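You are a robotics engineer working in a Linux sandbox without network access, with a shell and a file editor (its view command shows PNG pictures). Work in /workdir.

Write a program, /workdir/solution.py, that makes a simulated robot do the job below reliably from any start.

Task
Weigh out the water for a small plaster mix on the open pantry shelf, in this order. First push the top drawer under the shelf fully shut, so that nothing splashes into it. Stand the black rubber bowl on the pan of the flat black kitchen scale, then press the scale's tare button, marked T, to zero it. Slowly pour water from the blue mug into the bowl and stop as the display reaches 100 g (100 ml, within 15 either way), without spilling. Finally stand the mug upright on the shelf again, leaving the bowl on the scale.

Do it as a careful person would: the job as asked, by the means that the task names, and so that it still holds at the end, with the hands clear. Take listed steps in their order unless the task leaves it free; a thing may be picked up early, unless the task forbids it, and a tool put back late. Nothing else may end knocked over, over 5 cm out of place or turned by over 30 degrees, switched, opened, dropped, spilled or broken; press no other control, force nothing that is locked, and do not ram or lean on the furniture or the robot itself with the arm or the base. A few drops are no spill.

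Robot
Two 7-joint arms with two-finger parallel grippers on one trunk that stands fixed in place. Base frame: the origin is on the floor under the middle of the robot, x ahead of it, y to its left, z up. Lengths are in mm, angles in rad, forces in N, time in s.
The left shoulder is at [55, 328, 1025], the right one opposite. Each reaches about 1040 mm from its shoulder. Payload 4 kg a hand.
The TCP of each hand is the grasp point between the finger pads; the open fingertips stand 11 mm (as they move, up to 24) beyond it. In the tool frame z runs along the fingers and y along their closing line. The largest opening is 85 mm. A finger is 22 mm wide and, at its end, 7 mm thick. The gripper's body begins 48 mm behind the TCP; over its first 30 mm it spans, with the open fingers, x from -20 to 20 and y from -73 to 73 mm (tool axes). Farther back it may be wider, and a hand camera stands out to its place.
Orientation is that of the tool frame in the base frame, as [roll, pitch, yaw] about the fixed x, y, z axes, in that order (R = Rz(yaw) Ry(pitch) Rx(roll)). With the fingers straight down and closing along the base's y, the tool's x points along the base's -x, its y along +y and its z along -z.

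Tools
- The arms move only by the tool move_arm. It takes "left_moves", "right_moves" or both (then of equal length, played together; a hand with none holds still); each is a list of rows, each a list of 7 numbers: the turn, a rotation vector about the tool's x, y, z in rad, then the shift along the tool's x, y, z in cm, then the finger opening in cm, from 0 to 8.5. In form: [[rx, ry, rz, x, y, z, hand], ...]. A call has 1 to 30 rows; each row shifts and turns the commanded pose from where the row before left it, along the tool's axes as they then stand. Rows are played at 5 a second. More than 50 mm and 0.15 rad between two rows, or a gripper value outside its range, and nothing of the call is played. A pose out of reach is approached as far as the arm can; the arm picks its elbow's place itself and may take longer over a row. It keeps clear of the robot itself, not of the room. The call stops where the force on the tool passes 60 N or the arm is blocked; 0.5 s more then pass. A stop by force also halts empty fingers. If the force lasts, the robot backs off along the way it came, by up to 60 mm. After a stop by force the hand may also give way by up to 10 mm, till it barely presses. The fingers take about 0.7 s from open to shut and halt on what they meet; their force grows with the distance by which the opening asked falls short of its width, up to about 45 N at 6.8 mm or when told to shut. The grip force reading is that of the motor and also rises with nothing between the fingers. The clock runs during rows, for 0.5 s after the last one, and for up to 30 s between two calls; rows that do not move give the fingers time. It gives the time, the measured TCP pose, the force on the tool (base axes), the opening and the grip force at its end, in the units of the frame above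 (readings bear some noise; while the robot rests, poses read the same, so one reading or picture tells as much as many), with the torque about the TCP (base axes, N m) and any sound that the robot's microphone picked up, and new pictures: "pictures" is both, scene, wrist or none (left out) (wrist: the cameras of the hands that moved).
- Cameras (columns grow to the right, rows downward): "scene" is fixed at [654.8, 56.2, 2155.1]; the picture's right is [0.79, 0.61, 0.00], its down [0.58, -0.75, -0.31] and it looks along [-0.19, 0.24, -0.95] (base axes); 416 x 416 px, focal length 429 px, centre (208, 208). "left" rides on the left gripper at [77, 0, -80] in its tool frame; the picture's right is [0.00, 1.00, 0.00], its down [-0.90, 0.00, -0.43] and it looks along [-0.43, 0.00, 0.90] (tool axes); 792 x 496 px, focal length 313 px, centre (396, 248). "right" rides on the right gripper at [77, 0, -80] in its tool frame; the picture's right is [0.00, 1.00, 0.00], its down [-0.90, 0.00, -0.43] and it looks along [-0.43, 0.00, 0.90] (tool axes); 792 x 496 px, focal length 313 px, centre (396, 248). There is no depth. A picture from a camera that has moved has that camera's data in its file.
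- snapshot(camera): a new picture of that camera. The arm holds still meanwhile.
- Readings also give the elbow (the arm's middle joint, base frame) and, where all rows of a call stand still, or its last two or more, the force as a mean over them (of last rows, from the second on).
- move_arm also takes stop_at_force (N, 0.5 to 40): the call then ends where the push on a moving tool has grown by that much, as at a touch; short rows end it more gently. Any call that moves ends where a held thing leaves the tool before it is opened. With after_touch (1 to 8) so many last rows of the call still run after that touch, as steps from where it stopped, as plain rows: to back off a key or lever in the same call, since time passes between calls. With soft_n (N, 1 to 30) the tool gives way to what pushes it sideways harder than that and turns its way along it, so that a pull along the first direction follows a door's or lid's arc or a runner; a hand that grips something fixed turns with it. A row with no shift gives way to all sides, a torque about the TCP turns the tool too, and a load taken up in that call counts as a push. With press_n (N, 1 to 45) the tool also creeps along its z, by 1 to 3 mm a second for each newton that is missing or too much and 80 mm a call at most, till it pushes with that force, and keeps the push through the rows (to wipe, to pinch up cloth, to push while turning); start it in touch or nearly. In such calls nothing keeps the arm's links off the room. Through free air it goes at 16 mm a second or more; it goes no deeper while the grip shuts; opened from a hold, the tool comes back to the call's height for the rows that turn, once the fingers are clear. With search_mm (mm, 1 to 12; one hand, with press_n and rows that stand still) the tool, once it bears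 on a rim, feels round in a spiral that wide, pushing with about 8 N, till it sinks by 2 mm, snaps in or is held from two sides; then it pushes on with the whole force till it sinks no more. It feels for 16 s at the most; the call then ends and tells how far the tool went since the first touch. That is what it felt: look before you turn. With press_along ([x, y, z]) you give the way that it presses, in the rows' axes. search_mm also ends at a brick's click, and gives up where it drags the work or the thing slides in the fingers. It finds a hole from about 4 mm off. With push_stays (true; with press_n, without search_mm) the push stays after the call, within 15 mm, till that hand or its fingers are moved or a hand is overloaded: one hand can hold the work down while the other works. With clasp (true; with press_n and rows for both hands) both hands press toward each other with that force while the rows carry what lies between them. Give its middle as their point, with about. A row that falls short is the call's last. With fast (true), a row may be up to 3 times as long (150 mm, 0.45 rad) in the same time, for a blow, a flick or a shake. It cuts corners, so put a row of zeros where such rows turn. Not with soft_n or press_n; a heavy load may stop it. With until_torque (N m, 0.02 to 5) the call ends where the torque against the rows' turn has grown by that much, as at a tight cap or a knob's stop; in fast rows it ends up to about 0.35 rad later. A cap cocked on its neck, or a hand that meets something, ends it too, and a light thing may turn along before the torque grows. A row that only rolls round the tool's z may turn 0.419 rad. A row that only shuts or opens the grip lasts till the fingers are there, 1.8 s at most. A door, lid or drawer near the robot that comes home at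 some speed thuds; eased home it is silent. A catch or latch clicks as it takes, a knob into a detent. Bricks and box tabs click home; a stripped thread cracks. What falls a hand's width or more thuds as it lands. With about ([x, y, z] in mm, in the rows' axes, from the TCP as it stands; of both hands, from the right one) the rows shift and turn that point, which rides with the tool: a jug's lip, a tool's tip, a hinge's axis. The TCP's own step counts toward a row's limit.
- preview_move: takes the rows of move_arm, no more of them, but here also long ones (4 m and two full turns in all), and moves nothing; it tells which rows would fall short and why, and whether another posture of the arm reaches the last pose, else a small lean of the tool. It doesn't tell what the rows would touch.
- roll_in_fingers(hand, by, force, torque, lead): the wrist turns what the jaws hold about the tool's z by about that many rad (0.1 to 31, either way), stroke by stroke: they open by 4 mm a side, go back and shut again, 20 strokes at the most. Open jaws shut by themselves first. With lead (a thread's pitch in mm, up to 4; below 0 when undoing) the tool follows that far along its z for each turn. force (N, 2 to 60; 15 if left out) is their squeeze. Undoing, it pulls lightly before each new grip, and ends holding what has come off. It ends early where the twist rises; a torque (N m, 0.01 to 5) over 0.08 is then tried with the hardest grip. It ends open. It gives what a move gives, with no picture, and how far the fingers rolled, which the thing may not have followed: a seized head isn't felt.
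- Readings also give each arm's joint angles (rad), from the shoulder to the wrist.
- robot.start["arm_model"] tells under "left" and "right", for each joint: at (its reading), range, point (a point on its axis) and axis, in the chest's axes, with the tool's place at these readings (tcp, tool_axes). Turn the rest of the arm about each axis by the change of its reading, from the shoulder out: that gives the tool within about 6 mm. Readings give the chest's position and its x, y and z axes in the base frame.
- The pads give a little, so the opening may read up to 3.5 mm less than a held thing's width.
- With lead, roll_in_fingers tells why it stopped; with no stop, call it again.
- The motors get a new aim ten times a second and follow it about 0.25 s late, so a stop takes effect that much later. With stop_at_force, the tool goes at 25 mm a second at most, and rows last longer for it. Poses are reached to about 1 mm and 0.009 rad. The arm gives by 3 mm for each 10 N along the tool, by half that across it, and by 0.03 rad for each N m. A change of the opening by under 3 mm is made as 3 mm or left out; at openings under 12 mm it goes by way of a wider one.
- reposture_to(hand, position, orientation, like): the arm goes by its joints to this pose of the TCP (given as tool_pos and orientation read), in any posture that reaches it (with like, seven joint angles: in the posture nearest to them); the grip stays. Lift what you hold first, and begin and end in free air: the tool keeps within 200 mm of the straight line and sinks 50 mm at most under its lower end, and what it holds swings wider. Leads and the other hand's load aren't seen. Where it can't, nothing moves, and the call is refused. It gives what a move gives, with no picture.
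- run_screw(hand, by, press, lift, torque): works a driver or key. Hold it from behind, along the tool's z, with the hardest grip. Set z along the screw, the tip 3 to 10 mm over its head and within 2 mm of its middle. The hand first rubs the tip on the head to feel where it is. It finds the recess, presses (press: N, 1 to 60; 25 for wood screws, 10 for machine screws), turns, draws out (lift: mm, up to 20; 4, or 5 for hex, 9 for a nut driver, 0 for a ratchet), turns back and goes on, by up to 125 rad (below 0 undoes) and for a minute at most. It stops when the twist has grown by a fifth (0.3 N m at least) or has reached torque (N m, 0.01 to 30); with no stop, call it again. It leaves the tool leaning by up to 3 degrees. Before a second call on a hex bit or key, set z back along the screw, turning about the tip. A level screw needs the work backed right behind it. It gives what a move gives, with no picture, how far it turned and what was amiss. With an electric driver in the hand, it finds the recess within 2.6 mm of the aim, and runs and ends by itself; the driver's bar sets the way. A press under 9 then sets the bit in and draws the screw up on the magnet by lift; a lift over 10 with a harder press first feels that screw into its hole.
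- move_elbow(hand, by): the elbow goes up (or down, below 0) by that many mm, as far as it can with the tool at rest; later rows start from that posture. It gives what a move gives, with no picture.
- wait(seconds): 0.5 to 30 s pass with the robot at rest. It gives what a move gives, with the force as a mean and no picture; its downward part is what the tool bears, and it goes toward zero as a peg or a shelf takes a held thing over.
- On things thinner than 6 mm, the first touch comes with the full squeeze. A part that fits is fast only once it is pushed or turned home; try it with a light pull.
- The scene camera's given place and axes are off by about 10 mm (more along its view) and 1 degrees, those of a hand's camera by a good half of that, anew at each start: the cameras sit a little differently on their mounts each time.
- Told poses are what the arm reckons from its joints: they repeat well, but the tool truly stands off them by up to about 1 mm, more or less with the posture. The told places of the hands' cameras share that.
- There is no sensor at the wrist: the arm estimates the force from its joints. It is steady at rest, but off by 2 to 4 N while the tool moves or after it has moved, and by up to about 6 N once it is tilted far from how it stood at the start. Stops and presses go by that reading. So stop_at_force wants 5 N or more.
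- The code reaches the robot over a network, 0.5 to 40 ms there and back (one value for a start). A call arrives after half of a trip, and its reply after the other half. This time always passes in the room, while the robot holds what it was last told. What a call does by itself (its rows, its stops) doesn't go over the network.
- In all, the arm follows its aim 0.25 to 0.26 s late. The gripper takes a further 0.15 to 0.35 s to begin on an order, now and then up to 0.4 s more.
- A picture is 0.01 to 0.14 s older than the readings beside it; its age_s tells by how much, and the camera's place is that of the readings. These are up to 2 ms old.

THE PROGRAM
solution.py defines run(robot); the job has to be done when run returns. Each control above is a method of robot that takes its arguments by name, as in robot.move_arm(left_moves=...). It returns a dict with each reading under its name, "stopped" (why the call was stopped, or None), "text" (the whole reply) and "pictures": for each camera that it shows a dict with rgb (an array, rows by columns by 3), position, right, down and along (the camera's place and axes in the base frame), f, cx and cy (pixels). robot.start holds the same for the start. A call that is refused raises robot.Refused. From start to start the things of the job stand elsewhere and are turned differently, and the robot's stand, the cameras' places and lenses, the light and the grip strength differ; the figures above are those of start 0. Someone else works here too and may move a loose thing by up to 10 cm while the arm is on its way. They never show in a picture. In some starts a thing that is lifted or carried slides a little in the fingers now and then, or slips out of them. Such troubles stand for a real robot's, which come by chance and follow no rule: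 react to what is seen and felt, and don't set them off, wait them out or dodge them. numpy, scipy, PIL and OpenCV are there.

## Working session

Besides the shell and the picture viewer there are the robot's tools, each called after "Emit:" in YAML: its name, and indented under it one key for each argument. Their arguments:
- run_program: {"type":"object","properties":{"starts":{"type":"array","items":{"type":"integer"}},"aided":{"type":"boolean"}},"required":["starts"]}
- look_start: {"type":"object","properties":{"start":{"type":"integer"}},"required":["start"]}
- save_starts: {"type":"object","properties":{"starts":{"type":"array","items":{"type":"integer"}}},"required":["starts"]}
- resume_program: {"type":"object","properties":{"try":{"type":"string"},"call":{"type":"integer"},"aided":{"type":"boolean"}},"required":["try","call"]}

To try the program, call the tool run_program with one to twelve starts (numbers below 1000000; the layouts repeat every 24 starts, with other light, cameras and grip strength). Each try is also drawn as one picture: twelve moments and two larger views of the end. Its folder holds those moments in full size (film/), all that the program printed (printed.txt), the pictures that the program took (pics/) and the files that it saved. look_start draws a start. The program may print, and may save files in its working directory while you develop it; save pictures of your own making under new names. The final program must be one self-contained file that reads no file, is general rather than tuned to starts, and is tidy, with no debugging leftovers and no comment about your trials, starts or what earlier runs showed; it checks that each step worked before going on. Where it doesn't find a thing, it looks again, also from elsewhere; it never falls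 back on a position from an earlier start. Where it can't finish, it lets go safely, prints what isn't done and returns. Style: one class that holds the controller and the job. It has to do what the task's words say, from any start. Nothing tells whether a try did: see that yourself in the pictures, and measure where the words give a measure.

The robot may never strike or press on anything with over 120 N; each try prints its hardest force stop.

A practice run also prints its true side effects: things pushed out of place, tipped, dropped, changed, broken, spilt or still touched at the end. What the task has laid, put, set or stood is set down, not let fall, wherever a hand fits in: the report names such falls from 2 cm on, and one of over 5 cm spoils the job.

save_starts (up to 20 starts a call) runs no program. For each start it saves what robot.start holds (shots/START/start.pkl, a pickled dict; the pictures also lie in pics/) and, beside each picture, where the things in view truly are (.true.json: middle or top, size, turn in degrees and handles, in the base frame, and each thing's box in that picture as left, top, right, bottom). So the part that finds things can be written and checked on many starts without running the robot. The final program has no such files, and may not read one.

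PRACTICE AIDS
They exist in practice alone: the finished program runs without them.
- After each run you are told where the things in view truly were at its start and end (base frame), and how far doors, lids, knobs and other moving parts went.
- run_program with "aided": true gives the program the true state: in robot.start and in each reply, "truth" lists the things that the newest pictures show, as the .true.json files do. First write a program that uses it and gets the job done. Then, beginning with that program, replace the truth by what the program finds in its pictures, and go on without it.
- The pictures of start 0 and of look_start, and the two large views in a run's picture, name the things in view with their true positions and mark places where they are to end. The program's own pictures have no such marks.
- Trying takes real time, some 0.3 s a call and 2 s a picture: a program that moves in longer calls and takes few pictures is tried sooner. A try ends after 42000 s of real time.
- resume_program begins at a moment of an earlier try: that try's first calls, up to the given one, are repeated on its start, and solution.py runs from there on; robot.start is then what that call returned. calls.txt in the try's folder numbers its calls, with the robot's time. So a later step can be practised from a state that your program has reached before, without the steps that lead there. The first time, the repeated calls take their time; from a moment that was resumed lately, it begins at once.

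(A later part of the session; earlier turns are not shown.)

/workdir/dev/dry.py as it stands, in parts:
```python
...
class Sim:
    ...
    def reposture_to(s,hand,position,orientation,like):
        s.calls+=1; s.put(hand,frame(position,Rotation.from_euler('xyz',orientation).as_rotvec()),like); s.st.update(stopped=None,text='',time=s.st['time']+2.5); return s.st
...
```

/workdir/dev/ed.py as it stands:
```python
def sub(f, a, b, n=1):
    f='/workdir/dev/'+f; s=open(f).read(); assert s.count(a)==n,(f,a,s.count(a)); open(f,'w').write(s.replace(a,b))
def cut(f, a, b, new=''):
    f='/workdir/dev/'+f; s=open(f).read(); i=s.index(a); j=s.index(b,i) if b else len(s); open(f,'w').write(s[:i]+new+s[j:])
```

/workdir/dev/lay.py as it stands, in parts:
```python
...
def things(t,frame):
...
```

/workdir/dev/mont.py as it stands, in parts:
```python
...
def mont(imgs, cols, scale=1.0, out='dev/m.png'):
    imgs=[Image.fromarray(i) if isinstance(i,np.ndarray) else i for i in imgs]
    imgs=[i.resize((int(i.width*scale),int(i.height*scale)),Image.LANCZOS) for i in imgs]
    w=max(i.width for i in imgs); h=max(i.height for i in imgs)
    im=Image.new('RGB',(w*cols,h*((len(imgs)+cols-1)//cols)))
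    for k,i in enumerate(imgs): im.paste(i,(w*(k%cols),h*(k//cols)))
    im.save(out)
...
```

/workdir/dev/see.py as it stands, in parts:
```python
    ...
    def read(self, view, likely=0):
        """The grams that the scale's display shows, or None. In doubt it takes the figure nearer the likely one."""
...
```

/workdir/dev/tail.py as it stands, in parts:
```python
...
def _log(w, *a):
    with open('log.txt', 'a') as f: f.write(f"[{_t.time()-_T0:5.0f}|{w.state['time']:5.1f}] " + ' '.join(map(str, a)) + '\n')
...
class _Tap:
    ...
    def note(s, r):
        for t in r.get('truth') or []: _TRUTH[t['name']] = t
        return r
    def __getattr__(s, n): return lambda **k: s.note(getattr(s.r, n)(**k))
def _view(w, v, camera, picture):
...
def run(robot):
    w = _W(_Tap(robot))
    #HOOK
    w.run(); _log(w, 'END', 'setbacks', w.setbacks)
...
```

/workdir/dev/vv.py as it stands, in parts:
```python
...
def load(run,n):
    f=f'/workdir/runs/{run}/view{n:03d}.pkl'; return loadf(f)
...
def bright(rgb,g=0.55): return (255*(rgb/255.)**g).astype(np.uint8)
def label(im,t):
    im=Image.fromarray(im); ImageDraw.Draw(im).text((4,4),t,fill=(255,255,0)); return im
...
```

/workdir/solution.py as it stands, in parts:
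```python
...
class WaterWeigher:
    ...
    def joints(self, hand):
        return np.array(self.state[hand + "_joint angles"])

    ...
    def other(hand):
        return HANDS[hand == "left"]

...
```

```bash
cd /workdir; cat runs/025_start77/log.txt | cut -c1-190
```

```text
[    1|  0.0]   v1 scene bay (0.74,) 0.8 None
[    1|  0.0]   mount left [-1.3  6.2 10.9] [ 0.1 -0.3 -0.2] 0.86
[    1|  0.0]   mount right [ 3.6 -1.1  3.5] [0.3 0.2 0.1] 0.81
[   46| 28.4] == measure_bay
[   46| 28.4] PLAN lookout_ways left 0.6 [ -75.  -373.9  292.1] veer 35 dip 32 []
[   71| 42.8] PLAN lookout_ways right 0.6 [  75.  -373.9  292.1] veer -39 dip 32 []
[  113| 71.5]   v4 left bay (0.81,) 0.76 None
[  114| 71.5]   v5 right bay (0.78,) 0.79 None
[  114| 71.5]   v6 scene bay (0.73,) 0.78 None
[  114| 71.5]   v4 rail -364.5
[  114| 71.5]   v5 rail -364.5
[  114| 71.5]   v6 rail -328.5
[  114| 71.5] == survey
[  115| 71.5]   v7 scene bay (0.91,) 0.83 None
[  115| 71.5]   v7 scene mug True (0.59,) q0.55 [-431.3   -6.3    0. ] 
[  116| 71.5]   v7 scene scale True (1.0,) q0.82 [-123.5  -77.8    0. ] 
[  116| 71.5]   v7 scene bowl True (1.0, 'E', 1.0) q0.75 [73.7 -4.2  0. ] 
[  116| 71.5] == shut_drawer
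[  116| 71.5] PLAN drawer_ways right 1.1 [ -60.  -253.3  -76.9] veer -41 dip 25 []
[  135| 84.6]   grip right 0.0 24.3
[  157| 90.9]   feel right 12 True [ -59.7 -257.1  -75.9] to go 41.8 F [-2.9, 0.4, -1.8] ['heard: click']
[  179|104.8] == survey
[  179|104.8]   v8 scene bay (0.9,) 0.79 None
[  180|104.8]   v8 scene mug True (0.59, 0.57) q0.56 [-431.2   -6.2    0. ] 
[  181|104.8]   v8 scene scale True (1.0, 1.0) q0.82 [-123.1  -78.3    0. ] 
[  181|104.8]   v8 scene bowl True (1.0, 1.0, 'E', 1.0) q0.75 [74.4 -4.7  0. ] 
[  181|104.8] == place_bowl
[  181|104.8] PLAN bowl_ways right 2.8 [133.5  -3.6  56.2] veer -1 dip 49 []
[  202|118.4]   v9 right bowl True (0.85, 0.85, 'E', 0.85) q0.82 [73.6 -8.8  0. ] 
[  202|118.4] PLAN bowl_ways right 2.4 [132.7  -7.6  56.2] veer -1 dip 49 []
[  208|122.7]   feel right 12 False [136.6 -21.6  95.9] to go 1.0 F [-0.7, 1.0, -0.7] []
[  211|123.7]   v10 right bowl True (0.77, 0.77, 'E', 0.77) q0.72 [73.6 -8.3  0. ] 
[  216|127.2]   feel right 10 False [132.3  -7.6  55.5] to go 0.9 F [-3.4, -0.2, -0.7] []
[  218|128.5]   grip right 6.8 40.3
[  237|135.7]   v11 right scale True (0.17, 0.15) q0.11 [-124.1  -82.7    0. ] 
[  244|138.7]   feel right 6 True [-64.6 -65.6  75.2] to go 31.1 F [0.3, 0.6, 0.8] []
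[  254|144.7]   v12 right scale True (0.68, 0.7) q0.47 [-124.7  -82.     0. ] 
[  254|144.7]   v12 right bowl True (0.74, 0.75, 'E', 0.73) q0.74 [-120.1  -67.    18. ] 
[  266|152.8] == survey
[  267|152.8]   v13 scene bay (0.9,) 0.78 None
[  268|152.8]   v13 scene mug True (0.61, 0.59) q0.55 [-431.1   -6.3    0. ] 
[  268|152.8]   v13 scene scale True (0.97, 0.96) q0.74 [-124.7  -82.     0. ] 
[  268|152.8]   v13 scene bowl True (0.8, 0.77, 'E', 0.85) q0.39 [-120.1  -67.    18. ] 
[  268|152.8] == tare
[  268|152.8] PLAN tare_ways left 1.2 [ -71.6 -173.1   40.7] veer 0 dip 55 []
[  285|163.3]   grip left 0.0 29.6
[  288|164.3]   v14 left scale True (0.44, 0.44) q0.39 [-124.4  -81.9    0. ] 
[  288|164.3]   v14 left bowl True (0.91, 0.91, 'E', 0.94) q0.8 [-120.6  -68.9   18. ] 
[  288|164.3] PLAN tare_ways left 0.9 [ -71.7 -173.2   40.7] veer 0 dip 55 []
[  298|169.6]   feel left 12 False [ -71.9 -173.1   59.5] to go 0.3 F [-0.8, -1.0, 1.2] []
[  301|170.6]   v15 left scale True (0.24, 0.2) q0.18 [-124.7  -83.1    0. ] 
[  311|174.8]   feel left 8 True [ -72.6 -174.4   44.4] to go 6.1 F [0.9, -1.8, 3.0] ['heard: click']
[  322|180.6]   v16 left scale True (0.61, 0.61) q0.47 [-124.7  -83.1    0. ] 
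[  323|180.6]   v16 left bowl True (0.73, 0.41, 'E', 0.72) q0.31 [-118.8 -104.1   18. ] 
[  323|180.6]   v16 READ None (0.87,) 
[  332|187.5] == survey
[  332|187.5]   v17 scene bay (0.9,) 0.8 None
[  333|187.5]   v17 scene mug True (0.58, 0.58) q0.6 [-431.4   -6.3    0. ] 
[  333|187.5]   v17 scene scale True (0.85, 0.85) q0.61 [-124.7  -83.1    0. ] 
[  334|187.5]   v17 scene bowl True (0.87, 0.68, 'E', 0.77) q0.36 [-118.8 -104.1   18. ] 
[  334|187.5] == place_bowl
[  334|187.5] PLAN bowl_ways left 1.4 [-178.  -106.4   75. ] veer -4 dip 59 []
[  352|198.4]   v18 left bowl True (0.75, 0.73, 'E', 0.79) q0.69 [-118.8 -107.1   18. ] 
[  352|198.4] PLAN bowl_ways left 1.2 [ -70.7 -141.6   75. ] veer 4 dip 59 []
[  360|203.5]   feel left 12 False [ -75.  -152.2  117.8] to go 0.9 F [-1.5, 0.2, 0.5] []
[  363|204.5]   v19 left bowl True (0.62, 0.64, 'E', 0.66) q0.47 [-118.8 -107.1   18. ] 
[  368|208.2]   feel left 10 False [ -71.3 -141.9   74.9] to go 0.7 F [-1.4, -1.3, 2.8] []
[  371|209.5]   grip left 6.5 39.5
[  382|213.5]   v20 left scale True (0.24, 0.24) q0.15 [-125.3  -84.2    0. ] 
[  389|216.7]   feel left 6 True [ -87.2 -111.    74.9] to go 29.9 F [-1.2, -2.8, 2.1] []
[  399|222.4]   v21 left scale True (0.74, 0.74) q0.62 [-125.3  -84.2    0. ] 
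[  399|222.4]   v21 left bowl True (0.86, 0.86, 'E', 0.86) q0.42 [-128.8  -63.7   18. ] 
[  408|229.1] == survey
[  408|229.1]   v22 scene bay (0.9,) 0.77 None
[  409|229.1]   v22 scene mug True (0.59, 0.58) q0.57 [-430.8   -6.9    0. ] 
[  409|229.1]   v22 scene scale True (0.98, 0.98) q0.72 [-125.3  -84.2    0. ] 
[  410|229.1]   v22 scene bowl True (0.81, 0.69, 'E', 0.91) q0.36 [-128.8  -63.7   18. ] 
[  410|229.1] == tare
[  410|229.1] PLAN tare_ways left 1.0 [ -72.9 -175.6   40.7] veer 0 dip 55 []
[  422|237.8]   grip left 0.0 32.8
[  425|238.8]   v23 left scale True (0.5, 0.5) q0.43 [-125.3  -84.2    0. ] 
[  425|238.8]   v23 left bowl True (0.9, 0.9, 'E', 0.96) q0.78 [-123.9  -67.9   18. ] 
[  425|238.8] PLAN tare_ways left 0.9 [ -72.9 -175.6   40.7] veer 0 dip 55 []
[  434|244.1]   feel left 12 False [ -73.2 -175.9   60.3] to go 0.7 F [-1.9, -1.5, 3.3] []
[  437|245.1]   v24 left scale True (0.31, 0.31) q0.29 [-125.   -82.3    0. ] 
[  437|245.1]   v24 left bowl True (0.45, 0.45, 'E', 0.59) q0.26 [-125.   -67.3   18. ] 
[  445|249.2]   feel left 8 False [ -73.2 -173.5   43.8] to go 5.6 F [-2.9, -2.2, 7.5] ['heard: click']
[  456|254.7]   v25 left scale True (0.67, 0.67) q0.58 [-125.   -82.3    0. ] 
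[  456|254.7]   v25 left bowl True (0.87, 0.89, 'E', 0.97) q0.78 [-125.   -67.3   18. ] 
[  457|254.7]   v25 READ 0 (0.97,) 
[  465|260.7] == survey
[  466|260.7]   v26 scene bay (0.9,) 0.78 None
[  466|260.7]   v26 scene mug True (0.6, 0.58) q0.59 [-431.1   -6.8    0. ] 
[  467|260.7]   v26 scene scale True (1.0, 1.0) q0.79 [-125.   -82.3    0. ] 
[  467|260.7]   v26 scene bowl True (0.79, 0.74, 'E', 0.84) q0.39 [-125.   -67.3   18. ] 
[  467|260.7] == pour
[  468|260.7] PLAN watch_ways right 4.1 [ -39.4 -268.7  132.9] veer 0 dip 20 [16043]
[  468|260.7] PLAN pour_ways left 9.1 [-431.1   -6.8   50. ] veer 6 dip 20 [30, -30]
[  487|273.6]   v27 left mug True (0.69, 0.71) q0.61 [-430.9   -9.6    0. ] 
[  488|273.6] PLAN watch_ways right 4.1 [ -39.4 -268.7  132.9] veer 0 dip 20 [16043]
[  488|273.6] PLAN pour_ways left 8.7 [-430.9   -9.6   50. ] veer 6 dip 20 [30, -30]
[  498|280.0]   feel left 12 False [-414.3  -69.3   72.1] to go 0.9 F [-2.3, -2.6, 2.6] []
[  501|281.0]   v28 left mug True (0.67, 0.66) q0.58 [-430.6  -10.2    0. ] 
[  507|285.4]   feel left 10 False [-430.5  -11.    49.5] to go 0.9 F [-1.3, -2.0, 3.8] []
[  510|287.1]   grip left 77.9 41.0
[  511|287.1] PLAN watch_ways right 4.1 [ -39.4 -268.7  132.9] veer 0 dip 20 [16043]
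[  535|297.0]   v29 right scale True (0.76, 0.76) q0.4 [-125.   -82.3    0. ] 
[  535|297.0]   v29 right bowl True (0.71, 0.72, 'E', 0.92) q0.65 [-125.   -67.3   18. ] 
[  535|297.0]   v29 READ 0 (0.98,) tilt 0.0
[  539|298.8]   v30 gauge 0.5 [ 0.5 -1.3  2.4] [-0.  0. -0.] w 77.9 
[  539|298.8] PLAN carry_ways left 6.7 [-278.1  -56.8  149.6] veer -5 dip 20 []
[  570|302.4]   v31 gauge 0.43 [0.2 0.2 0.1] [-0.  0. -0.] w 77.9 
[  577|305.0]   v32 gauge 0.43 [-0.1  0.1 -0.1] [-0.  0.  0.] w 77.9 
[  605|308.6]   v33 gauge 0.43 [-0.1 -0.1  0.1] [0. 0. 0.] w 77.9 
[  609|309.7]   v34 right scale True (0.76, 0.76) q0.44 [-125.   -82.3    0. ] 
[  609|309.7]   v34 right bowl True (0.58, 0.33, 'E', 0.56) q0.18 [ -92.1 -169.4   18. ] 
[  609|309.7]   v34 READ 0 (0.99,) tilt 0.0
[  609|309.7] SETBACK in ['g']
[  609|309.7] == put_back
[  615|312.0]   v35 gauge 0.43 [-0.2 -0.3 -0.1] [ 0. -0. -0.] w 77.9 
[  641|315.6]   v36 gauge 0.43 [0.  0.2 0.1] [0. 0. 0.] w 77.9 
[  678|318.0]   v37 gauge 0.48 [ 0.2 -0.3  0.1] [-0. -0.  0.] w 77.9 
[  705|321.6]   v38 gauge 0.55 [-0.   0.3 -0.3] [-0. -0. -0.] w 77.9 
[  711|324.5]   feel left 6 True [-431.4   -9.8   49.7] to go 32.0 F [-2.0, -3.5, -1.1] []
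[  720|329.5]   v39 left mug True (0.7, 0.7) q0.65 [-431.2   -7.8    0. ] 
[  744|345.9] == survey
[  745|345.9]   v40 scene bay (0.9,) 0.78 None
[  745|345.9]   v40 scene mug True (0.61, 0.6) q0.55 [-431.2   -7.8    0. ] 
[  746|345.9]   v40 scene scale True (0.53, 0.53) q0.4 [-125.   -82.3    0. ] 
[  746|345.9]   v40 scene bowl True (0.78, 0.15, 'E', 0.93) q0.39 [-121.9  -58.3   18. ] 
[  746|345.9] == pour
[  747|345.9] PLAN watch_ways right 4.5 [  31.8 -224.    98.3] veer 38 dip 20 [16043]
[  747|345.9] PLAN pour_ways left 9.8 [-431.2   -7.8   50. ] veer 0 dip 20 [30, -15]
[  767|359.8]   v41 left mug True (0.68, 0.68) q0.62 [-431.    -7.8    0. ] 
[  769|359.8] PLAN watch_ways right 4.5 [  31.8 -224.    98.3] veer 38 dip 20 [16043]
[  769|359.8] PLAN pour_ways left 9.6 [-431.    -7.8   50. ] veer 6 dip 20 [40, -15]
[  779|367.0]   feel left 12 False [-414.7  -66.8   73.2] to go 1.0 F [-1.3, -2.6, 1.0] []
[  782|368.0]   v42 left mug True (0.67, 0.66) q0.62 [-431.2   -8.9    0. ] 
[  789|372.5]   feel left 10 False [-431.    -9.    51.2] to go 1.2 F [-1.5, -2.3, 1.2] []
[  792|374.3]   grip left 77.9 40.4
[  792|374.3] PLAN watch_ways right 4.7 [  16.4 -218.5  126. ] veer 37 dip 30 [16043]
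[  820|385.7]   v43 right scale True (0.79, 0.79) q0.43 [-125.   -82.3    0. ] 
[  820|385.7]   v43 right bowl True (0.73, 0.7, 'E', 0.91) q0.6 [-125.   -64.3   18. ] 
[  820|385.7]   v43 READ 0 (0.95,) tilt 0.0
[  826|387.5]   v44 gauge 0.38 [ 0.2 -1.9  0.8] [ 0.  0. -0.] w 77.9 
[  826|387.5] PLAN carry_ways left 7.5 [-278.5  -47.3  151.2] veer 3 dip 20 []
[  896|391.3]   v45 gauge 0.45 [0.3 0.4 0.2] [-0.  0.  0.] w 77.9 
[  905|393.7]   v46 gauge 0.48 [-0.5 -0.2 -0.3] [-0.  0.  0.] w 77.9 
[ 1019|397.5]   v47 gauge 0.45 [ 0.2 -0.9 -0.1] [-0.  0. -0.] w 77.9 
[ 1024|398.6]   v48 right scale True (0.79, 0.79) q0.4 [-125.   -82.3    0. ] 
[ 1024|398.6]   v48 right bowl True (0.75, 0.4, 'E', 0.56) q0.28 [ -71.1 -142.4   18. ] 
[ 1024|398.6]   v48 READ 0 (0.95,) tilt 0.0
[ 1024|398.6] SETBACK in ['g']
[ 1024|398.6] == put_back
[ 1030|400.9]   v49 gauge 0.4 [0.3 0.8 0.3] [ 0.  0. -0.] w 77.9 
[ 1205|405.5]   v50 gauge 0.36 [-0.   0.4  0.2] [ 0. -0. -0.] w 77.9 
[ 1214|407.9]   v51 gauge 0.43 [ 0.4 -0.4 -0.2] [ 0. -0. -0.] w 77.9 
[ 1251|412.2]   v52 gauge 0.48 [-0.5  0.7 -0.5] [ 0. -0. -0.] w 77.9 
[ 1259|415.2]   feel left 6 True [-432.1   -9.4   50.9] to go 31.4 F [-0.2, -0.9, 0.7] []
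[ 1270|421.0]   v53 left mug True (0.69, 0.7) q0.62 [-431.6   -7.9    0. ] 
[ 1306|443.4] SETBACK in ['withdraw', 'g']
[ 1320|453.4] == survey
[ 1321|453.4]   v54 scene bay (0.9,) 0.83 None
[ 1322|453.4]   v54 scene mug True (0.62, 0.61) q0.54 [-431.6   -7.9    0. ] 
[ 1323|453.4]   v54 scene scale True (0.66, 0.66) q0.54 [-125.   -82.3    0. ] 
[ 1323|453.4]   v54 scene bowl True (0.81, 0.18, 'E', 0.91) q0.36 [-121.9  -58.3   18. ] 
[ 1323|453.4] == pour
[ 1324|453.4] PLAN watch_ways right 5.2 [  56.2 -293.1  143.3] veer 21 dip 20 [20054]
[ 1324|453.4] PLAN pour_ways left 10.1 [-431.6   -7.9   60. ] veer 6 dip 10 [30, -15]
[ 1348|468.1]   v55 left mug True (0.71, 0.71) q0.63 [-432.    -7.4    0. ] 
[ 1349|468.1] PLAN watch_ways right 4.7 [  -1.7 -253.3  108.2] veer 19 dip 10 [16043]
[ 1349|468.1] PLAN pour_ways left 10.6 [-432.    -7.4   60. ] veer 6 dip 20 [40, -30]
[ 1359|474.6]   feel left 12 False [-415.7  -65.9   81.9] to go 0.5 F [-1.0, -2.6, 2.6] []
[ 1362|475.6]   v56 left mug True (0.66, 0.67) q0.61 [-431.6   -9.     0. ] 
[ 1369|480.0]   feel left 10 False [-432.1   -9.    59.7] to go 0.5 F [-1.9, -3.6, 1.6] []
[ 1373|481.6]   grip left 78.5 40.3
[ 1373|481.6] PLAN watch_ways right 5.0 [  82.4 -241.9  143.3] veer 41 dip 20 [20054]
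[ 1407|492.6]   v57 right scale True (0.81, 0.8) q0.46 [-125.   -82.3    0. ] 
[ 1407|492.6]   v57 right bowl True (0.73, 0.73, 'E', 0.89) q0.65 [-123.8  -64.6   18. ] 
[ 1407|492.6]   v57 READ 0 (0.96,) tilt 0.0
[ 1413|494.4]   v58 gauge 0.57 [ 0.1 -2.3  2. ] [ 0. -0. -0.] w 78.5 
[ 1413|494.4] PLAN carry_ways left 8.9 [-282.8  -48.4  160. ] veer -4 dip 20 []
[ 1472|497.9]   v59 gauge 0.55 [ 0.  -0.2  0.4] [-0.  0. -0.] w 78.5 
[ 1479|500.3]   v60 gauge 0.48 [-0.1 -0.2 -0.1] [ 0. -0. -0.] w 78.5 
[ 1517|504.2]   v61 gauge 0.57 [-0.3 -0.1 -0.4] [ 0. -0.  0.] w 78.5 
[ 1517|504.2] PLAN watch_ways right 4.1 [  16.4 -218.5  126. ] veer 37 dip 30 [16043]
[ 1528|507.3]   v62 right scale True (0.79, 0.79) q0.46 [-125.   -82.3    0. ] 
[ 1528|507.3]   v62 right bowl True (0.73, 0.41, 'E', 0.59) q0.35 [ -77.1 -142.4   18. ] 
[ 1528|507.3]   v62 READ 0 (0.96,) tilt 0.0
[ 1528|507.3] SETBACK in ['g']
[ 1528|507.3] == put_back
[ 1537|510.4]   v63 gauge 0.59 [-0.2  0.1 -0.1] [ 0. -0. -0.] w 78.5 
[ 1652|514.2]   v64 gauge 0.55 [ 0.6 -0.1  0.5] [ 0.  0. -0.] w 78.5 
[ 1665|517.4]   v65 gauge 0.52 [-0.1  0.3 -0.4] [-0. -0. -0.] w 78.5 
[ 1693|520.8]   v66 gauge 0.45 [-0.1  0.1 -0.2] [0. 0. 0.] w 78.5 
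[ 1706|523.7]   feel left 6 True [-432.9   -7.3   59.9] to go 31.6 F [-0.6, -2.2, 0.5] []
[ 1716|529.5]   v67 left mug True (0.69, 0.7) q0.61 [-432.4   -6.4    0. ] 
[ 1742|546.7] == survey
[ 1742|546.7]   v68 scene bay (0.9,) 0.75 None
[ 1743|546.7]   v68 scene mug True (0.56, 0.55) q0.56 [-432.4   -6.4    0. ] 
[ 1744|546.7]   v68 scene scale True (0.63, 0.63) q0.49 [-125.   -82.3    0. ] 
[ 1744|546.7]   v68 scene bowl True (0.77, 0.25, 'E', 0.9) q0.36 [-121.9  -58.3   18. ] 
[ 1744|546.7] == pour
[ 1745|546.7] PLAN watch_ways right 3.8 [ -77.7 -267.8  154. ] veer -18 dip 30 [16043]
[ 1745|546.7] PLAN pour_ways left 10.7 [-432.4   -6.4   60. ] veer 12 dip 20 [40, -45]
[ 1766|562.0]   v69 left mug True (0.7, 0.73) q0.58 [-432.7   -6.2    0. ] 
[ 1767|562.0] PLAN watch_ways right 4.2 [ -50.2 -256.1  142.7] veer 0 dip 10 [16043]
[ 1767|562.0] PLAN pour_ways left 10.5 [-432.7   -6.2   60. ] veer 18 dip 20 [40, -45]
[ 1779|568.3]   feel left 12 False [-404.8  -60.1   82.3] to go 0.5 F [0.0, -1.0, 1.0] []
[ 1783|569.3]   v70 left mug True (0.64, 0.65) q0.69 [-432.3   -7.6    0. ] 
[ 1790|573.7]   feel left 10 False [-433.    -8.2   59.4] to go 1.0 F [-0.2, -1.9, 0.6] []
[ 1795|575.5]   grip left 76.9 40.8
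[ 1795|575.5] PLAN watch_ways right 4.2 [ -16.4 -243.1  132.9] veer 18 dip 20 [16043]
[ 1823|585.2]   v71 right scale True (0.75, 0.75) q0.44 [-125.   -82.3    0. ] 
[ 1823|585.2]   v71 right bowl True (0.71, 0.7, 'E', 0.88) q0.63 [-123.1  -65.9   18. ] 
[ 1823|585.2]   v71 READ 0 (0.96,) tilt 0.0
[ 1829|587.0]   v72 gauge 0.52 [ 0.6 -0.4  2.7] [0. 0. 0.] w 76.9 
[ 1829|587.0] PLAN carry_ways left 7.4 [-298.3  -45.8  159.3] veer -3 dip 20 []
[ 1838|590.3]   v73 gauge 0.56 [ 0.1  0.2 -0.4] [ 0. -0. -0.] w 76.9 
[ 1845|592.7]   v74 gauge 0.56 [-0.2  0.2 -0. ] [-0.  0.  0.] w 76.9 
[ 1854|596.5]   v75 gauge 0.44 [ 0.2 -0.2  0.4] [-0. -0. -0.] w 76.9 
[ 1858|597.6]   v76 right scale True (0.75, 0.75) q0.43 [-125.   -82.3    0. ] 
[ 1858|597.6]   v76 right bowl True (0.57, 0.46, 'E', 0.69) q0.35 [-123.3  -65.4   18. ] 
[ 1858|597.6]   v76 READ 0 (0.97,) tilt 0.0
[ 1900|602.0]   v77 READ 0 (0.96,) tilt 18.4
[ 1911|602.0]   v78 gauge 0.54 [-0.4 -0.5 -0. ] [-0.  0.  0.] w 76.9 
[ 1982|603.8]   v79 READ 0 (0.96,) tilt 24.3
[ 1997|603.8]   v80 gauge 0.52 [0.  0.4 0.2] [-0. -0. -0.] w 76.9 
[ 2140|605.6]   v81 READ 0 (0.96,) tilt 29.9
[ 2158|605.6]   v82 gauge 0.54 [ 0.1 -0.1  0.1] [0. 0. 0.] w 76.9 
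[ 2304|607.4]   v83 READ 0 (0.96,) tilt 34.9
[ 2319|607.4]   v84 gauge 0.44 [-0.2  0.2  0.2] [0. 0. 0.] w 76.9 
[ 2469|609.1]   v85 READ 0 (0.96,) tilt 39.3
[ 2487|609.1]   v86 gauge 0.5 [ 0.4 -0.3 -0.4] [ 0.  0. -0.] w 76.9 
[ 2624|610.7]   v87 READ 0 (0.96,) tilt 43.3
[ 2642|610.7]   v88 gauge 0.54 [-0.2  0.2  0.1] [-0.  0.  0.] w 76.9 
[ 2791|612.3]   v89 READ 0 (0.95,) tilt 46.8
[ 2811|612.3]   v90 gauge 0.5 [-0.2 -0.2  0.4] [-0. -0.  0.] w 76.9 
[ 3020|614.1]   v91 READ 18 (0.93,) tilt 49.9
[ 3048|614.1]   v92 gauge 0.5 [0.4 0.4 0.1] [ 0. -0. -0.] w 76.9 
[ 3259|615.6]   v93 READ 32 (0.93,) tilt 52.7
[ 3283|615.6]   v94 gauge 0.44 [ 0.4 -0.7 -0.1] [-0. -0. -0.] w 76.9 
[ 3541|617.2]   v95 READ 46 (0.97,) tilt 55.3
[ 3573|617.2]   v96 gauge 0.46 [-0.3  0.2 -0.2] [ 0. -0.  0.] w 76.9 
[ 3840|618.9]   v97 READ 63 (0.94,) tilt 58.0
[ 3862|618.9]   v98 gauge 0.48 [-0.   0.2 -0. ] [-0.  0. -0.] w 76.9 
[ 3986|620.5]   v99 READ 79 (0.94,) tilt 60.6
[ 3997|620.5]   v100 gauge 0.44 [-0.1 -0.1 -0.3] [-0.  0. -0.] w 76.9 
[ 4077|622.1]   v101 READ 93 (0.93,) tilt 62.8
[ 4089|622.1]   v102 gauge 0.44 [ 0.1  0.2 -0.1] [ 0. -0.  0.] w 76.9 
[ 4158|623.9]   v103 READ 103 (0.97,) tilt 63.8
[ 4167|623.9]   v104 gauge 0.5 [-0.3  0.2  0.3] [ 0. -0. -0.] w 76.9 
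[ 4296|630.1]   v105 READ 98 (0.93,) tilt 49.8
[ 4299|630.1]   v106 gauge 0.46 [ 0.1 -0.4  0.1] [0. 0. 0.] w 76.9 
[ 4299|630.1] == put_back
[ 4375|639.1]   v107 gauge 0.54 [ 0.2  0.1 -0.1] [ 0.  0. -0.] w 76.9 
[ 4389|643.0]   v108 gauge 0.52 [-0.3  0.3 -0.5] [-0. -0. -0.] w 76.9 
[ 4400|645.4]   v109 gauge 0.54 [ 0.1 -0.2  0.1] [-0. -0. -0.] w 76.9 
[ 4419|649.4]   v110 gauge 0.56 [-0. -0.  0.] [ 0. -0.  0.] w 76.9 
[ 4428|652.1]   feel left 6 True [-433.6   -7.5   59.6] to go 32.1 F [-0.7, -1.0, 0.3] []
[ 4470|657.9]   v111 left mug True (0.62, -0.3) q0.58 [-385.3  -30.5    0. ] 
[ 4513|680.3] == survey
[ 4514|680.3]   v112 scene bay (0.92,) 0.8 None
[ 4515|680.3]   v112 scene mug True (0.55, 0.33) q0.49 [-385.3  -30.5    0. ] 
[ 4516|680.3]   v112 scene scale True (0.98, 0.97) q0.75 [-125.   -82.3    0. ] 
[ 4516|680.3]   v112 scene bowl True (0.5, 0.5, 'E', 0.8) q0.47 [-123.3  -65.4   18. ] 
[ 4516|680.3] END setbacks 4
```

```bash
cd /workdir; grep -n "PLAN\|==\|SETB" runs/025_start84/log.txt | cut -c1-170; ls runs/025_start77 | head -20; cat dev/cd.py; cat dev/vv.py
```

```text
4:[   45| 28.2] == measure_bay
5:[   45| 28.2] PLAN lookout_ways left 0.5 [ -75.  -373.9  292.1] veer 33 dip 33 []
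6:[   74| 45.2] PLAN lookout_ways right 0.5 [  75.  -373.9  292.1] veer -30 dip 33 []
13:[   99| 59.0] == survey
18:[  101| 59.0] == shut_drawer
19:[  101| 59.0] PLAN drawer_ways left 1.0 [  -0.  -253.3  -76.9] veer 33 dip 25 []
22:[  194|106.1] == survey
27:[  197|106.1] == place_bowl
28:[  197|106.1] PLAN bowl_ways right 5.8 [306.  -78.8  56.2] veer -1 dip 49 []
30:[  222|122.4] PLAN bowl_ways right 5.5 [307.5 -65.4  56.2] veer 14 dip 49 []
34:[  242|131.1] PLAN bowl_ways right 2.7 [298.3   8.   55.2] veer 11 dip 40 []
43:[  330|170.4] == survey
48:[  333|170.4] == tare
49:[  333|170.4] PLAN tare_ways right 1.3 [-106.2 -175.1   39.4] veer 0 dip 45 []
53:[  353|184.1] PLAN tare_ways right 1.0 [-101.7 -178.1   39.4] veer 0 dip 45 []
61:[  403|209.7] == survey
66:[  405|209.7] == pour
67:[  406|209.7] PLAN watch_ways right 4.0 [ -22.4 -226.4  126. ] veer 37 dip 30 [16043]
68:[  406|209.7] PLAN pour_ways left 11.6 [-431.3   74.6   60. ] veer 30 dip 20 [-40, 0]
70:[  435|227.2] PLAN watch_ways right 3.8 [ -44.5 -184.5   87.7] veer 52 dip 30 [13178]
71:[  435|227.2] PLAN pour_ways left 10.6 [-427.8   76.1   60. ] veer 30 dip 20 [-40, -15]
76:[  461|239.9] PLAN watch_ways right 3.8 [ -44.5 -184.5   87.7] veer 52 dip 30 [13178]
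81:[  508|255.2] PLAN carry_ways left 7.2 [-317.3   -1.4  160.1] veer 14 dip 20 []
118:[ 3992|297.7] == put_back
125:[ 4387|342.6] == survey
calls.txt
film
film.png
log.txt
pics
printed.txt
solution.py
view001.pkl
view002.pkl
view003.pkl
view004.pkl
view005.pkl
view006.pkl
view007.pkl
view008.pkl
view009.pkl
view010.pkl
view011.pkl
view012.pkl
view013.pkl
import sys; A=sys.argv[1:]; sys.argv=sys.argv[:1]
exec(open('/workdir/dev/vv.py').read().replace("v.T=lay.things(d['truth'],frame)","v.T={}"))
ims=[]
for a in A:
    run,ns=a.split(':')
    for n in ns.split(','):
        w,v=load(run,int(n)); D=w.things['scale']@frame(DISPLAY)
        xs,ys=np.linspace(-50,50,300),np.linspace(27,-27,162)
        im=np.stack([np.nan_to_num(w.spot(v,np.float32(v.rgb[...,c]),D,xs,ys)) for c in range(3)],-1)
        ims.append(label(bright(im.clip(0,255),.7),f'{run}:{n} {w.read(v)}'))
mont(ims,4,1,'/workdir/dev/m.png')
exec(open('/workdir/dev/v0.py').read())
import glob
from PIL import Image, ImageDraw
class F2:
    def __init__(s,d): s.start=dict(d['state']); s.start['arm_model']=d['model']
def load(run,n):
    f=f'/workdir/runs/{run}/view{n:03d}.pkl'; return loadf(f)
def loadf(f):
    d=pickle.load(open(f,'rb')); p=d['picture']; p['rgb']=cv2.imdecode(p['rgb'],1)
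    w=WaterWeigher(F2(d)); w.things=dict(d['things']); w.mount=dict(d['mount']); w.rail=d['rail']; w.wall_doubt=0
    if d['load']: w.load=SimpleNamespace(**d['load'])
    v=w.view(d['camera'],p); v.rgb=p['rgb']; v.T=lay.things(d['truth'],frame); v.truth=d['truth']; v.f_=f
    return w,v
def bright(rgb,g=0.55): return (255*(rgb/255.)**g).astype(np.uint8)
def label(im,t):
    im=Image.fromarray(im); ImageDraw.Draw(im).text((4,4),t,fill=(255,255,0)); return im
if __name__=='__main__' and len(sys.argv)>3 and sys.argv[0].endswith('vv.py'):
    ims=[]; cols=int(sys.argv[1]); sc=float(sys.argv[2]); mask=None
    for a in sys.argv[3:]:
        if a[0]=='-': mask=a[1:]; continue
        run,ns=a.split(':')
        for n in ns.split(','):
            w,v=load(run,int(n))
            ims.append(label(draw(w,v,bright(v.rgb,.7),[(k,p) for k,p in v.T.items() if k!='bay'] if mask else [],1,mask),f'{run}:{n}'))
    mont(ims,cols,sc,'/workdir/dev/m.png')
```

```bash
cd /workdir; sed -n 116,135p runs/025_start84/log.txt | cut -c1-170; tail -22 runs/025_start77/calls.txt | cut -c1-260
cat > dev/uv.py <<'E'
import sys; A=sys.argv[1:]; sys.argv=sys.argv[:1]
exec(open('/workdir/dev/vv.py').read().replace("v.T=lay.things(d['truth'],frame)","v.T={}"))
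if A and A[0].isdigit():
    ims=[]
    for a in A[2:]:
        run,ns=a.split(':')
        for n in ns.split(','):
            w,v=load(run,int(n))
            ims.append(label(bright(v.rgb,.7),f'{run}:{n}'))
    mont(ims,int(A[0]),float(A[1]),'/workdir/dev/m.png')
E
python3 dev/uv.py 2 0.8 025_start77:110,111,67,70
```

```text
[ 3988|297.7]   v56 READ 96 (0.93,) tilt 50.0
[ 3992|297.7]   v57 gauge 0.56 [-0.2 -0.6  0.4] [ 0. -0.  0.] w 76.8 
[ 3992|297.7] == put_back
[ 4153|307.0]   v58 gauge 0.46 [-0.4 -0.4 -0.2] [0. 0. 0.] w 76.8 
[ 4202|310.4]   v59 gauge 0.46 [ 0.3  0.2 -0. ] [-0.  0. -0.] w 76.8 
[ 4222|312.9]   v60 gauge 0.42 [-0.1 -0.1  0.1] [ 0. -0.  0.] w 76.8 
[ 4239|316.2]   v61 gauge 0.52 [ 0.   0.4 -0.2] [-0. -0. -0.] w 76.8 
[ 4249|318.9]   feel left 6 True [-426.9   74.7   59.9] to go 31.8 F [-1.2, 3.3, -5.0] []
[ 4315|324.0]   v62 left mug True (0.64, -0.36) q0.67 [-425.4    7.1    0. ] 
[ 4387|342.6] == survey
[ 4389|342.6]   v63 scene bay (0.88,) 0.82 None
[ 4390|342.6]   v63 scene mug True (0.58, 0.58) q0.56 [-425.4    7.1    0. ] 
[ 4391|342.6]   v63 scene scale True (0.94, 0.95) q0.65 [-161.9  -84.2    0. ] 
[ 4391|342.6]   v63 scene bowl True (0.53, 0.54, 'E', 0.75) q0.48 [-160.8  -66.4   18. ] 
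[ 4391|342.6] END setbacks 0
412 645.4 s move_arm
413 645.4 s snapshot
414 649.4 s move_arm
415 649.4 s snapshot
416 650.2 s move_arm
417 652.1 s move_arm
418 653.2 s move_arm
419 656.9 s move_arm
420 657.9 s wait
421 657.9 s snapshot
422 659.4 s move_arm
423 660.1 s move_arm
424 662.6 s reposture_to
425 664.9 s reposture_to
426 667.1 s reposture_to
427 669.6 s reposture_to
428 671.6 s reposture_to
429 674.0 s reposture_to
430 676.1 s reposture_to
431 678.2 s reposture_to
432 680.3 s reposture_to
433 680.3 s snapshot
```

View /workdir/dev/m.png

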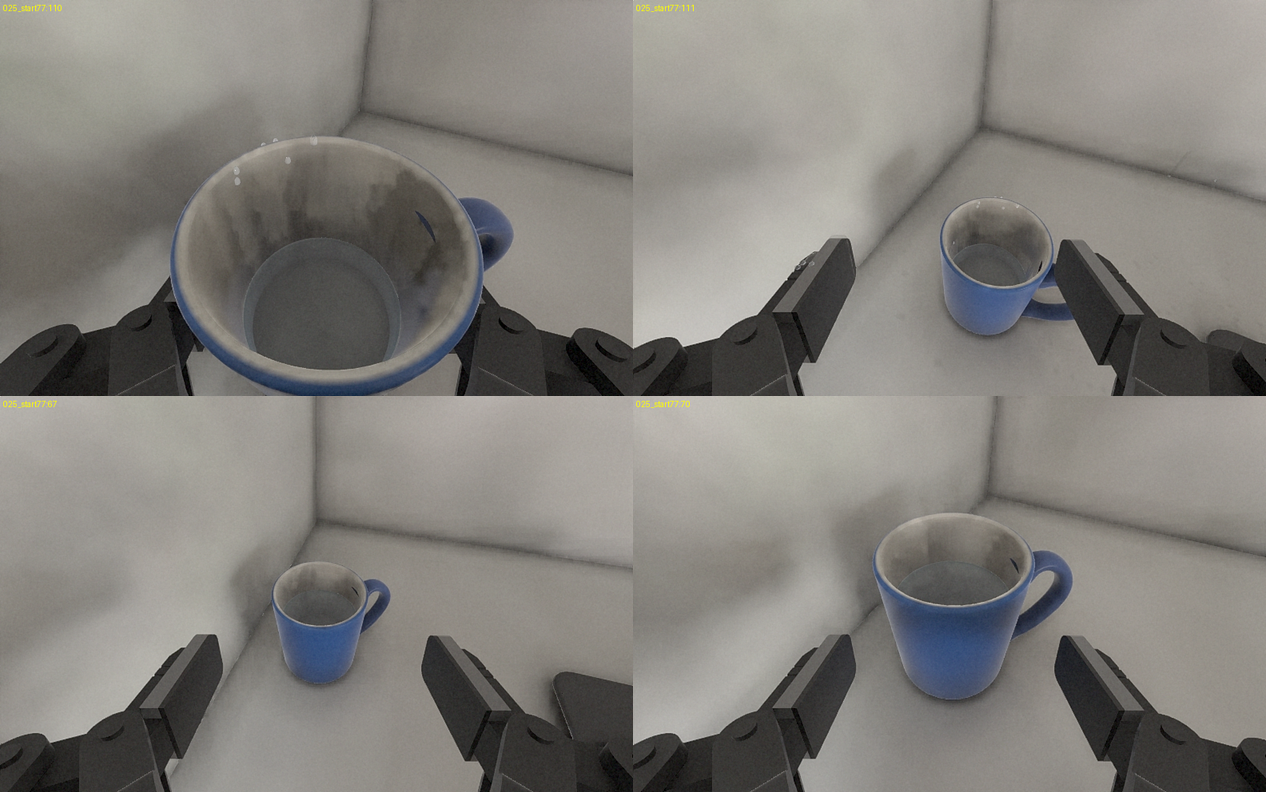

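```bash
cd /workdir; sed -n 250,268p runs/025_start77/calls.txt; cat runs/025_start77/printed.txt | cut -c1-400; python3 - <<'E'
import glob,re,numpy as np
D=[]
for f in sorted(glob.glob('runs/02[2345]_start*/calls.txt')):
    L=[l.split() for l in open(f) if l[0].isdigit()]
    for a,b in zip(L,L[1:]):
        if b[3]=='reposture_to':
            d=float(b[1])-float(a[1]); D.append(d)
            if d>3.2 and a[3]=='reposture_to': print(f,b[0],round(d,1))
print(len(D),np.percentile(D,[1,10,50,90,99]))
for f in sorted(glob.glob('runs/02[45]_start*/log.txt')):
    T=open(f).read().split('\n')
    i=max(k for k,l in enumerate(T) if '== put_back' in l)
    fe=[l for l in T[i:] if 'feel' in l][-1]; m=[l for l in T[i:] if 'mug True' in l][0]
    g=lambda l:np.array(re.findall(r'\[([-\d\. ]+)\]',l[14:])[0].split(),float)
    pl=[l for l in T if 'PLAN pour_ways' in l][-1]
    print(f[5:16],g(fe),(g(m)-g(fe))[:2].round(0),pl[28:], re.findall(r'F \[.*?\]',fe))
E
```

```text
250 415.2 s move_arm
251 416.9 s move_arm
252 420.0 s move_arm
253 421.0 s wait
254 421.0 s snapshot
255 422.3 s move_arm
256 423.0 s move_arm
257 425.6 s reposture_to
258 428.1 s reposture_to
259 431.2 s reposture_to
260 434.0 s reposture_to
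261 439.3 s reposture_to
262 443.4 s reposture_to
263 444.2 s move_arm
264 446.6 s reposture_to
265 448.8 s reposture_to
266 451.1 s reposture_to
267 453.4 s reposture_to
268 453.4 s snapshot
setback: the scale is not ready for pouring
setback: the scale is not ready for pouring
setback: stopped (right hand): the force on the tool passed its limit at 70 N (the readings are from after the stop); the commanded pose is now the measured one
setback: the scale is not ready for pouring
the display last showed 98 g
runs/022_start7/calls.txt 91 7.9
runs/022_start7/calls.txt 92 7.9
runs/023_start28/calls.txt 41 7.5
runs/023_start28/calls.txt 42 7.0
runs/023_start28/calls.txt 219 3.2
runs/023_start28/calls.txt 235 3.3
runs/023_start29/calls.txt 191 3.9
runs/023_start29/calls.txt 192 4.3
runs/023_start29/calls.txt 207 3.5
runs/023_start30/calls.txt 33 3.2
runs/023_start30/calls.txt 200 4.7
runs/023_start33/calls.txt 35 3.3
runs/023_start36/calls.txt 49 3.4
runs/023_start36/calls.txt 121 5.6
runs/023_start41/calls.txt 82 3.3
runs/023_start44/calls.txt 205 3.3
runs/023_start46/calls.txt 77 3.3
runs/024_start48/calls.txt 197 3.5
runs/024_start48/calls.txt 198 3.4
runs/024_start50/calls.txt 33 3.3
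runs/024_start51/calls.txt 49 3.3
runs/024_start51/calls.txt 122 3.7
runs/024_start51/calls.txt 203 3.4
runs/024_start56/calls.txt 159 3.4
runs/024_start61/calls.txt 32 6.6
runs/024_start61/calls.txt 33 6.8
runs/024_start62/calls.txt 46 3.5
runs/024_start66/calls.txt 205 4.6
runs/024_start66/calls.txt 206 3.9
runs/024_start67/calls.txt 207 3.3
runs/024_start71/calls.txt 190 3.3
runs/025_start73/calls.txt 44 3.3
runs/025_start76/calls.txt 286 5.3
runs/025_start76/calls.txt 287 3.3
runs/025_start77/calls.txt 31 8.7
runs/025_start77/calls.txt 261 5.3
runs/025_start77/calls.txt 262 4.1
runs/025_start81/calls.txt 141 3.3
runs/025_start81/calls.txt 243 4.1
runs/025_start81/calls.txt 244 3.4
runs/025_start84/calls.txt 45 7.4
runs/025_start84/calls.txt 46 9.4
runs/025_start87/calls.txt 37 3.6
runs/025_start94/calls.txt 48 9.0
runs/025_start94/calls.txt 49 11.3
runs/025_start94/calls.txt 203 6.3
runs/025_start94/calls.txt 204 7.1
2243 [1.6 1.9 2.4 3.4 6.3]
024_start48 [-109.  -196.7   76.1] [3. 2.]  left 6.4 [-107.5 -197.    70. ] veer -30 dip 60 [-30, 10] ['F [0.8, 0.6, -1.9]']
024_start50 [-320.6 -181.1   63.1] [-10.   4.]  left 7.2 [-333.4 -174.4   60. ] veer -30 dip 20 [-30, -14] ['F [-1.6, 2.1, -4.0]']
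024_start51 [-394.3  -43.3   50.3] [-1.  3.]  left 7.0 [-396.3  -42.5   50. ] veer 0 dip 20 [-30, -16] ['F [3.4, 4.3, -0.5]']
024_start55 [  76.8 -110.1  114.3] [-487.   99.]  left 8.0 [-409.9  -12.8   50. ] veer -6 dip 20 [-40, -38] ['F [0.5, -0.4, 1.1]']
024_start56 [-188.2   96.8   70.6] [1. 1.]  left 12.3 [-186.2   96.8   70. ] veer -12 dip 40 [50, -16] ['F [-0.1, 0.2, -2.8]']
024_start59 [-119.9 -133.    59.6] [-4.  2.]  right 10.7 [-124.3 -130.7   50. ] veer 24 dip 20 [-40, 34] ['F [1.3, -1.8, -0.1]']
024_start61 [-275.7 -119.7   52.7] [-0.  6.]  left 5.9 [-280.5 -111.6   50. ] veer -36 dip 20 [30, -39] ['F [-0.4, -1.2, -3.2]']
024_start62 [-217.9   53.9   76.3] [6. 7.]  left 8.3 [-215.9   53.7   70. ] veer -18 dip 10 [-40, -18] ['F [-2.0, 0.4, 0.4]']
024_start66 [-437.4   11.5   71.2] [-0.  0.]  left 10.9 [-438.3   17.3   70. ] veer 42 dip 40 [40, -22] ['F [1.2, -0.2, -2.1]']
024_start67 [-180.6    6.8   50.3] [ 2. 11.]  left 12.2 [-179.3   16.5   50. ] veer -30 dip 20 [50, -47] ['F [2.1, -2.3, -2.8]']
024_start69 [-387.9   42.8   70.6] [ 5. -4.]  left 11.3 [-382.8   38.1   70. ] veer -6 dip 40 [50, -10] ['F [-1.2, -1.8, 0.6]']
024_start71 [-237.    71.3   62. ] [0. 0.]  left 5.9 [-239.4   76.2   60. ] veer -36 dip 60 [30, 10] ['F [-1.3, -0.2, -2.7]']
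025_start73 [-224.6 -192.2   51.6] [-1.  1.]  left 11.5 [-225.3 -193.4   50. ] veer 6 dip 10 [60, -23] ['F [1.6, -0.3, -3.1]']
025_start76 [-83.4 -89.1  70.9] [2. 1.]  right 13.5 [-83.2 -89.8  70. ] veer -18 dip 40 [-40, 32] ['F [0.4, 2.5, -3.6]']
025_start77 [-433.6   -7.5   59.6] [ 48. -23.]  left 10.5 [-432.7   -6.2   60. ] veer 18 dip 20 [40, -45] ['F [-0.7, -1.0, 0.3]']
025_start78 [-204.1  161.8   53.8] [0. 1.]  left 11.3 [-203.3  161.1   50. ] veer -18 dip 20 [60, -21] ['F [4.6, -2.0, -0.7]']
025_start81 [ 11.6 -30.1  70.2] [-2. -2.]  right 9.5 [  9.7 -34.4  70. ] veer 6 dip 40 [-40, 14] ['F [-1.7, 1.5, 1.1]']
025_start82 [-266.1 -129.3   54. ] [1. 2.]  left 11.9 [-265.2 -129.1   50. ] veer -42 dip 20 [60, -37] ['F [-0.8, 1.0, -0.1]']
025_start84 [-426.9   74.7   59.9] [  2. -68.]  left 10.6 [-427.8   76.1   60. ] veer 30 dip 20 [-40, -15] ['F [-1.2, 3.3, -5.0]']
025_start87 [-187.7  104.3   70.8] [0. 1.]  right 10.8 [-187.6  104.7   70. ] veer -24 dip 40 [-50, -27] ['F [1.0, 2.1, -2.2]']
025_start88 [-52.3  -0.1  59.6] [-1. -2.]  right 10.5 [-53.2  -0.7  60. ] veer 18 dip 20 [-30, 29] ['F [1.9, -1.3, -0.5]']
025_start89 [-406.9 -137.5   52.9] [-3.  3.]  left 7.7 [-409.3 -134.8   50. ] veer 48 dip 20 [-40, -30] ['F [0.0, 2.8, -1.5]']
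025_start92 [-384.8   52.    70.2] [-0.  2.]  left 14.7 [-384.    54.5   70. ] veer -12 dip 40 [-50, -15] ['F [-1.6, -0.4, -0.2]']
025_start94 [-346.3 -180.4   54. ] [-0.  4.]  left 7.1 [-346.2 -180.5   50. ] veer 30 dip 20 [-30, -35] ['F [1.3, -1.8, -5.3]']
```

```bash
cd /workdir; python3 - <<'E'
exec(open('/workdir/dev/ed.py').read())
sub('tail.py',"""    def __getattr__(s, n): return""","""    def reposture_to(s, **k):
        w = s.w; h = k['hand']; q0 = w.joints(h); t0 = w.state['time']; f = lambda q: np.array2string(np.array(q), precision=2)
        try: r = s.note(s.r.reposture_to(**k))
        except s.Refused as e:
            _log(w, '  REFUSED', h, f(q0), '->', f(k['like']), 'other', f(w.joints(w.other(h))), str(e)[:300]); raise
        q = np.array(r[h + '_joint angles']); off = np.abs(q - k['like']).max()
        with open('rep.txt', 'a') as o: o.write(repr((h, r['time'] - t0, q0.tolist(), k['like'], q.tolist(), w.joints(w.other(h)).tolist())) + '\\n')
        if off > 0.25 or r['time'] - t0 > 4.5: _log(w, '  STRAY', h, f"{r['time'] - t0:.1f}s", f(q0), '->', f(k['like']), 'got', f(q), 'other', f(w.joints(w.other(h))), r['text'][:200].replace('\\n', '|'))
        return r
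    def __getattr__(s, n): return""")
sub('tail.py',"w = _W(_Tap(robot))","w = _W(_Tap(robot)); w.robot.w = w")
E
cat dev/build.py; python3 dev/build.py dev "w.place_bowl = lambda: setattr(w, 'dry', True)"; tail -8 solution.py; python3 - <<'E'
import pickle
d=pickle.load(open('/workdir/runs/025_start77/view001.pkl','rb'))
import numpy as np
for h in d['model']: print(h,np.round(d['model'][h]['range'],2).tolist(), np.round(d['model'][h]['point']).tolist())
E
```

```text
import sys
# usage: build.py final | dev [hook code]
src=''.join(open(f'/workdir/dev/{n}.py').read() for n in ('core','see','job','seq'))
if sys.argv[1]=='dev':
    lay=open('/workdir/dev/lay.py').read(); lay=lay[lay.index('def things'):].replace('def things','def _things')
    src+=open('/workdir/dev/tail.py').read().replace('#HOOK','\n    '.join(sys.argv[2:]))+lay
compile(src,'solution.py','exec')
open('/workdir/solution.py','w').write(src); print(len(src.splitlines()),'lines')
1560 lines
        b=t['rubber bowl']; out['bowl']=frame([*b['centre'][:2],b['foot_top_z'][0]])
    if 'mug' in t:
        m=t['mug']; a=np.radians(m['yaw']); out['mug']=frame([m['centre'][0]-19*np.cos(a),m['centre'][1]-19*np.sin(a),m['foot_top_z'][0]],(0,0,a))
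    if 'kitchen scale' in t:
        s=t['kitchen scale']; out['scale']=frame([*s['centre'][:2],1034],(0,0,np.radians(s['yaw'])))
    elif 'kitchen scale pan' in t:
        s=t['kitchen scale pan']; out['scale']=frame([*s['top'][:2],1034],(0,0,np.radians(s['yaw'])))@frame((0,-18,0))
    return out
left [[-3.05, 3.05], [-2.2, 2.2], [-3.05, 3.05], [0.03, 2.53], [-3.05, 3.05], [-2.04, 2.04], [-3.05, 3.05]] [[60.0, 330.0, -128.0], [55.0, 332.0, 0.0], [80.0, 420.0, 190.0], [108.0, 500.0, 382.0], [283.0, 390.0, 404.0], [374.0, 336.0, 414.0], [374.0, 336.0, 247.0]]
right [[-3.05, 3.05], [-2.2, 2.2], [-3.05, 3.05], [0.03, 2.53], [-3.05, 3.05], [-2.04, 2.04], [-3.05, 3.05]] [[60.0, -330.0, -128.0], [65.0, -329.0, 0.0], [96.0, -423.0, 186.0], [118.0, -514.0, 374.0], [286.0, -394.0, 401.0], [374.0, -336.0, 414.0], [374.0, -335.0, 246.0]]
```

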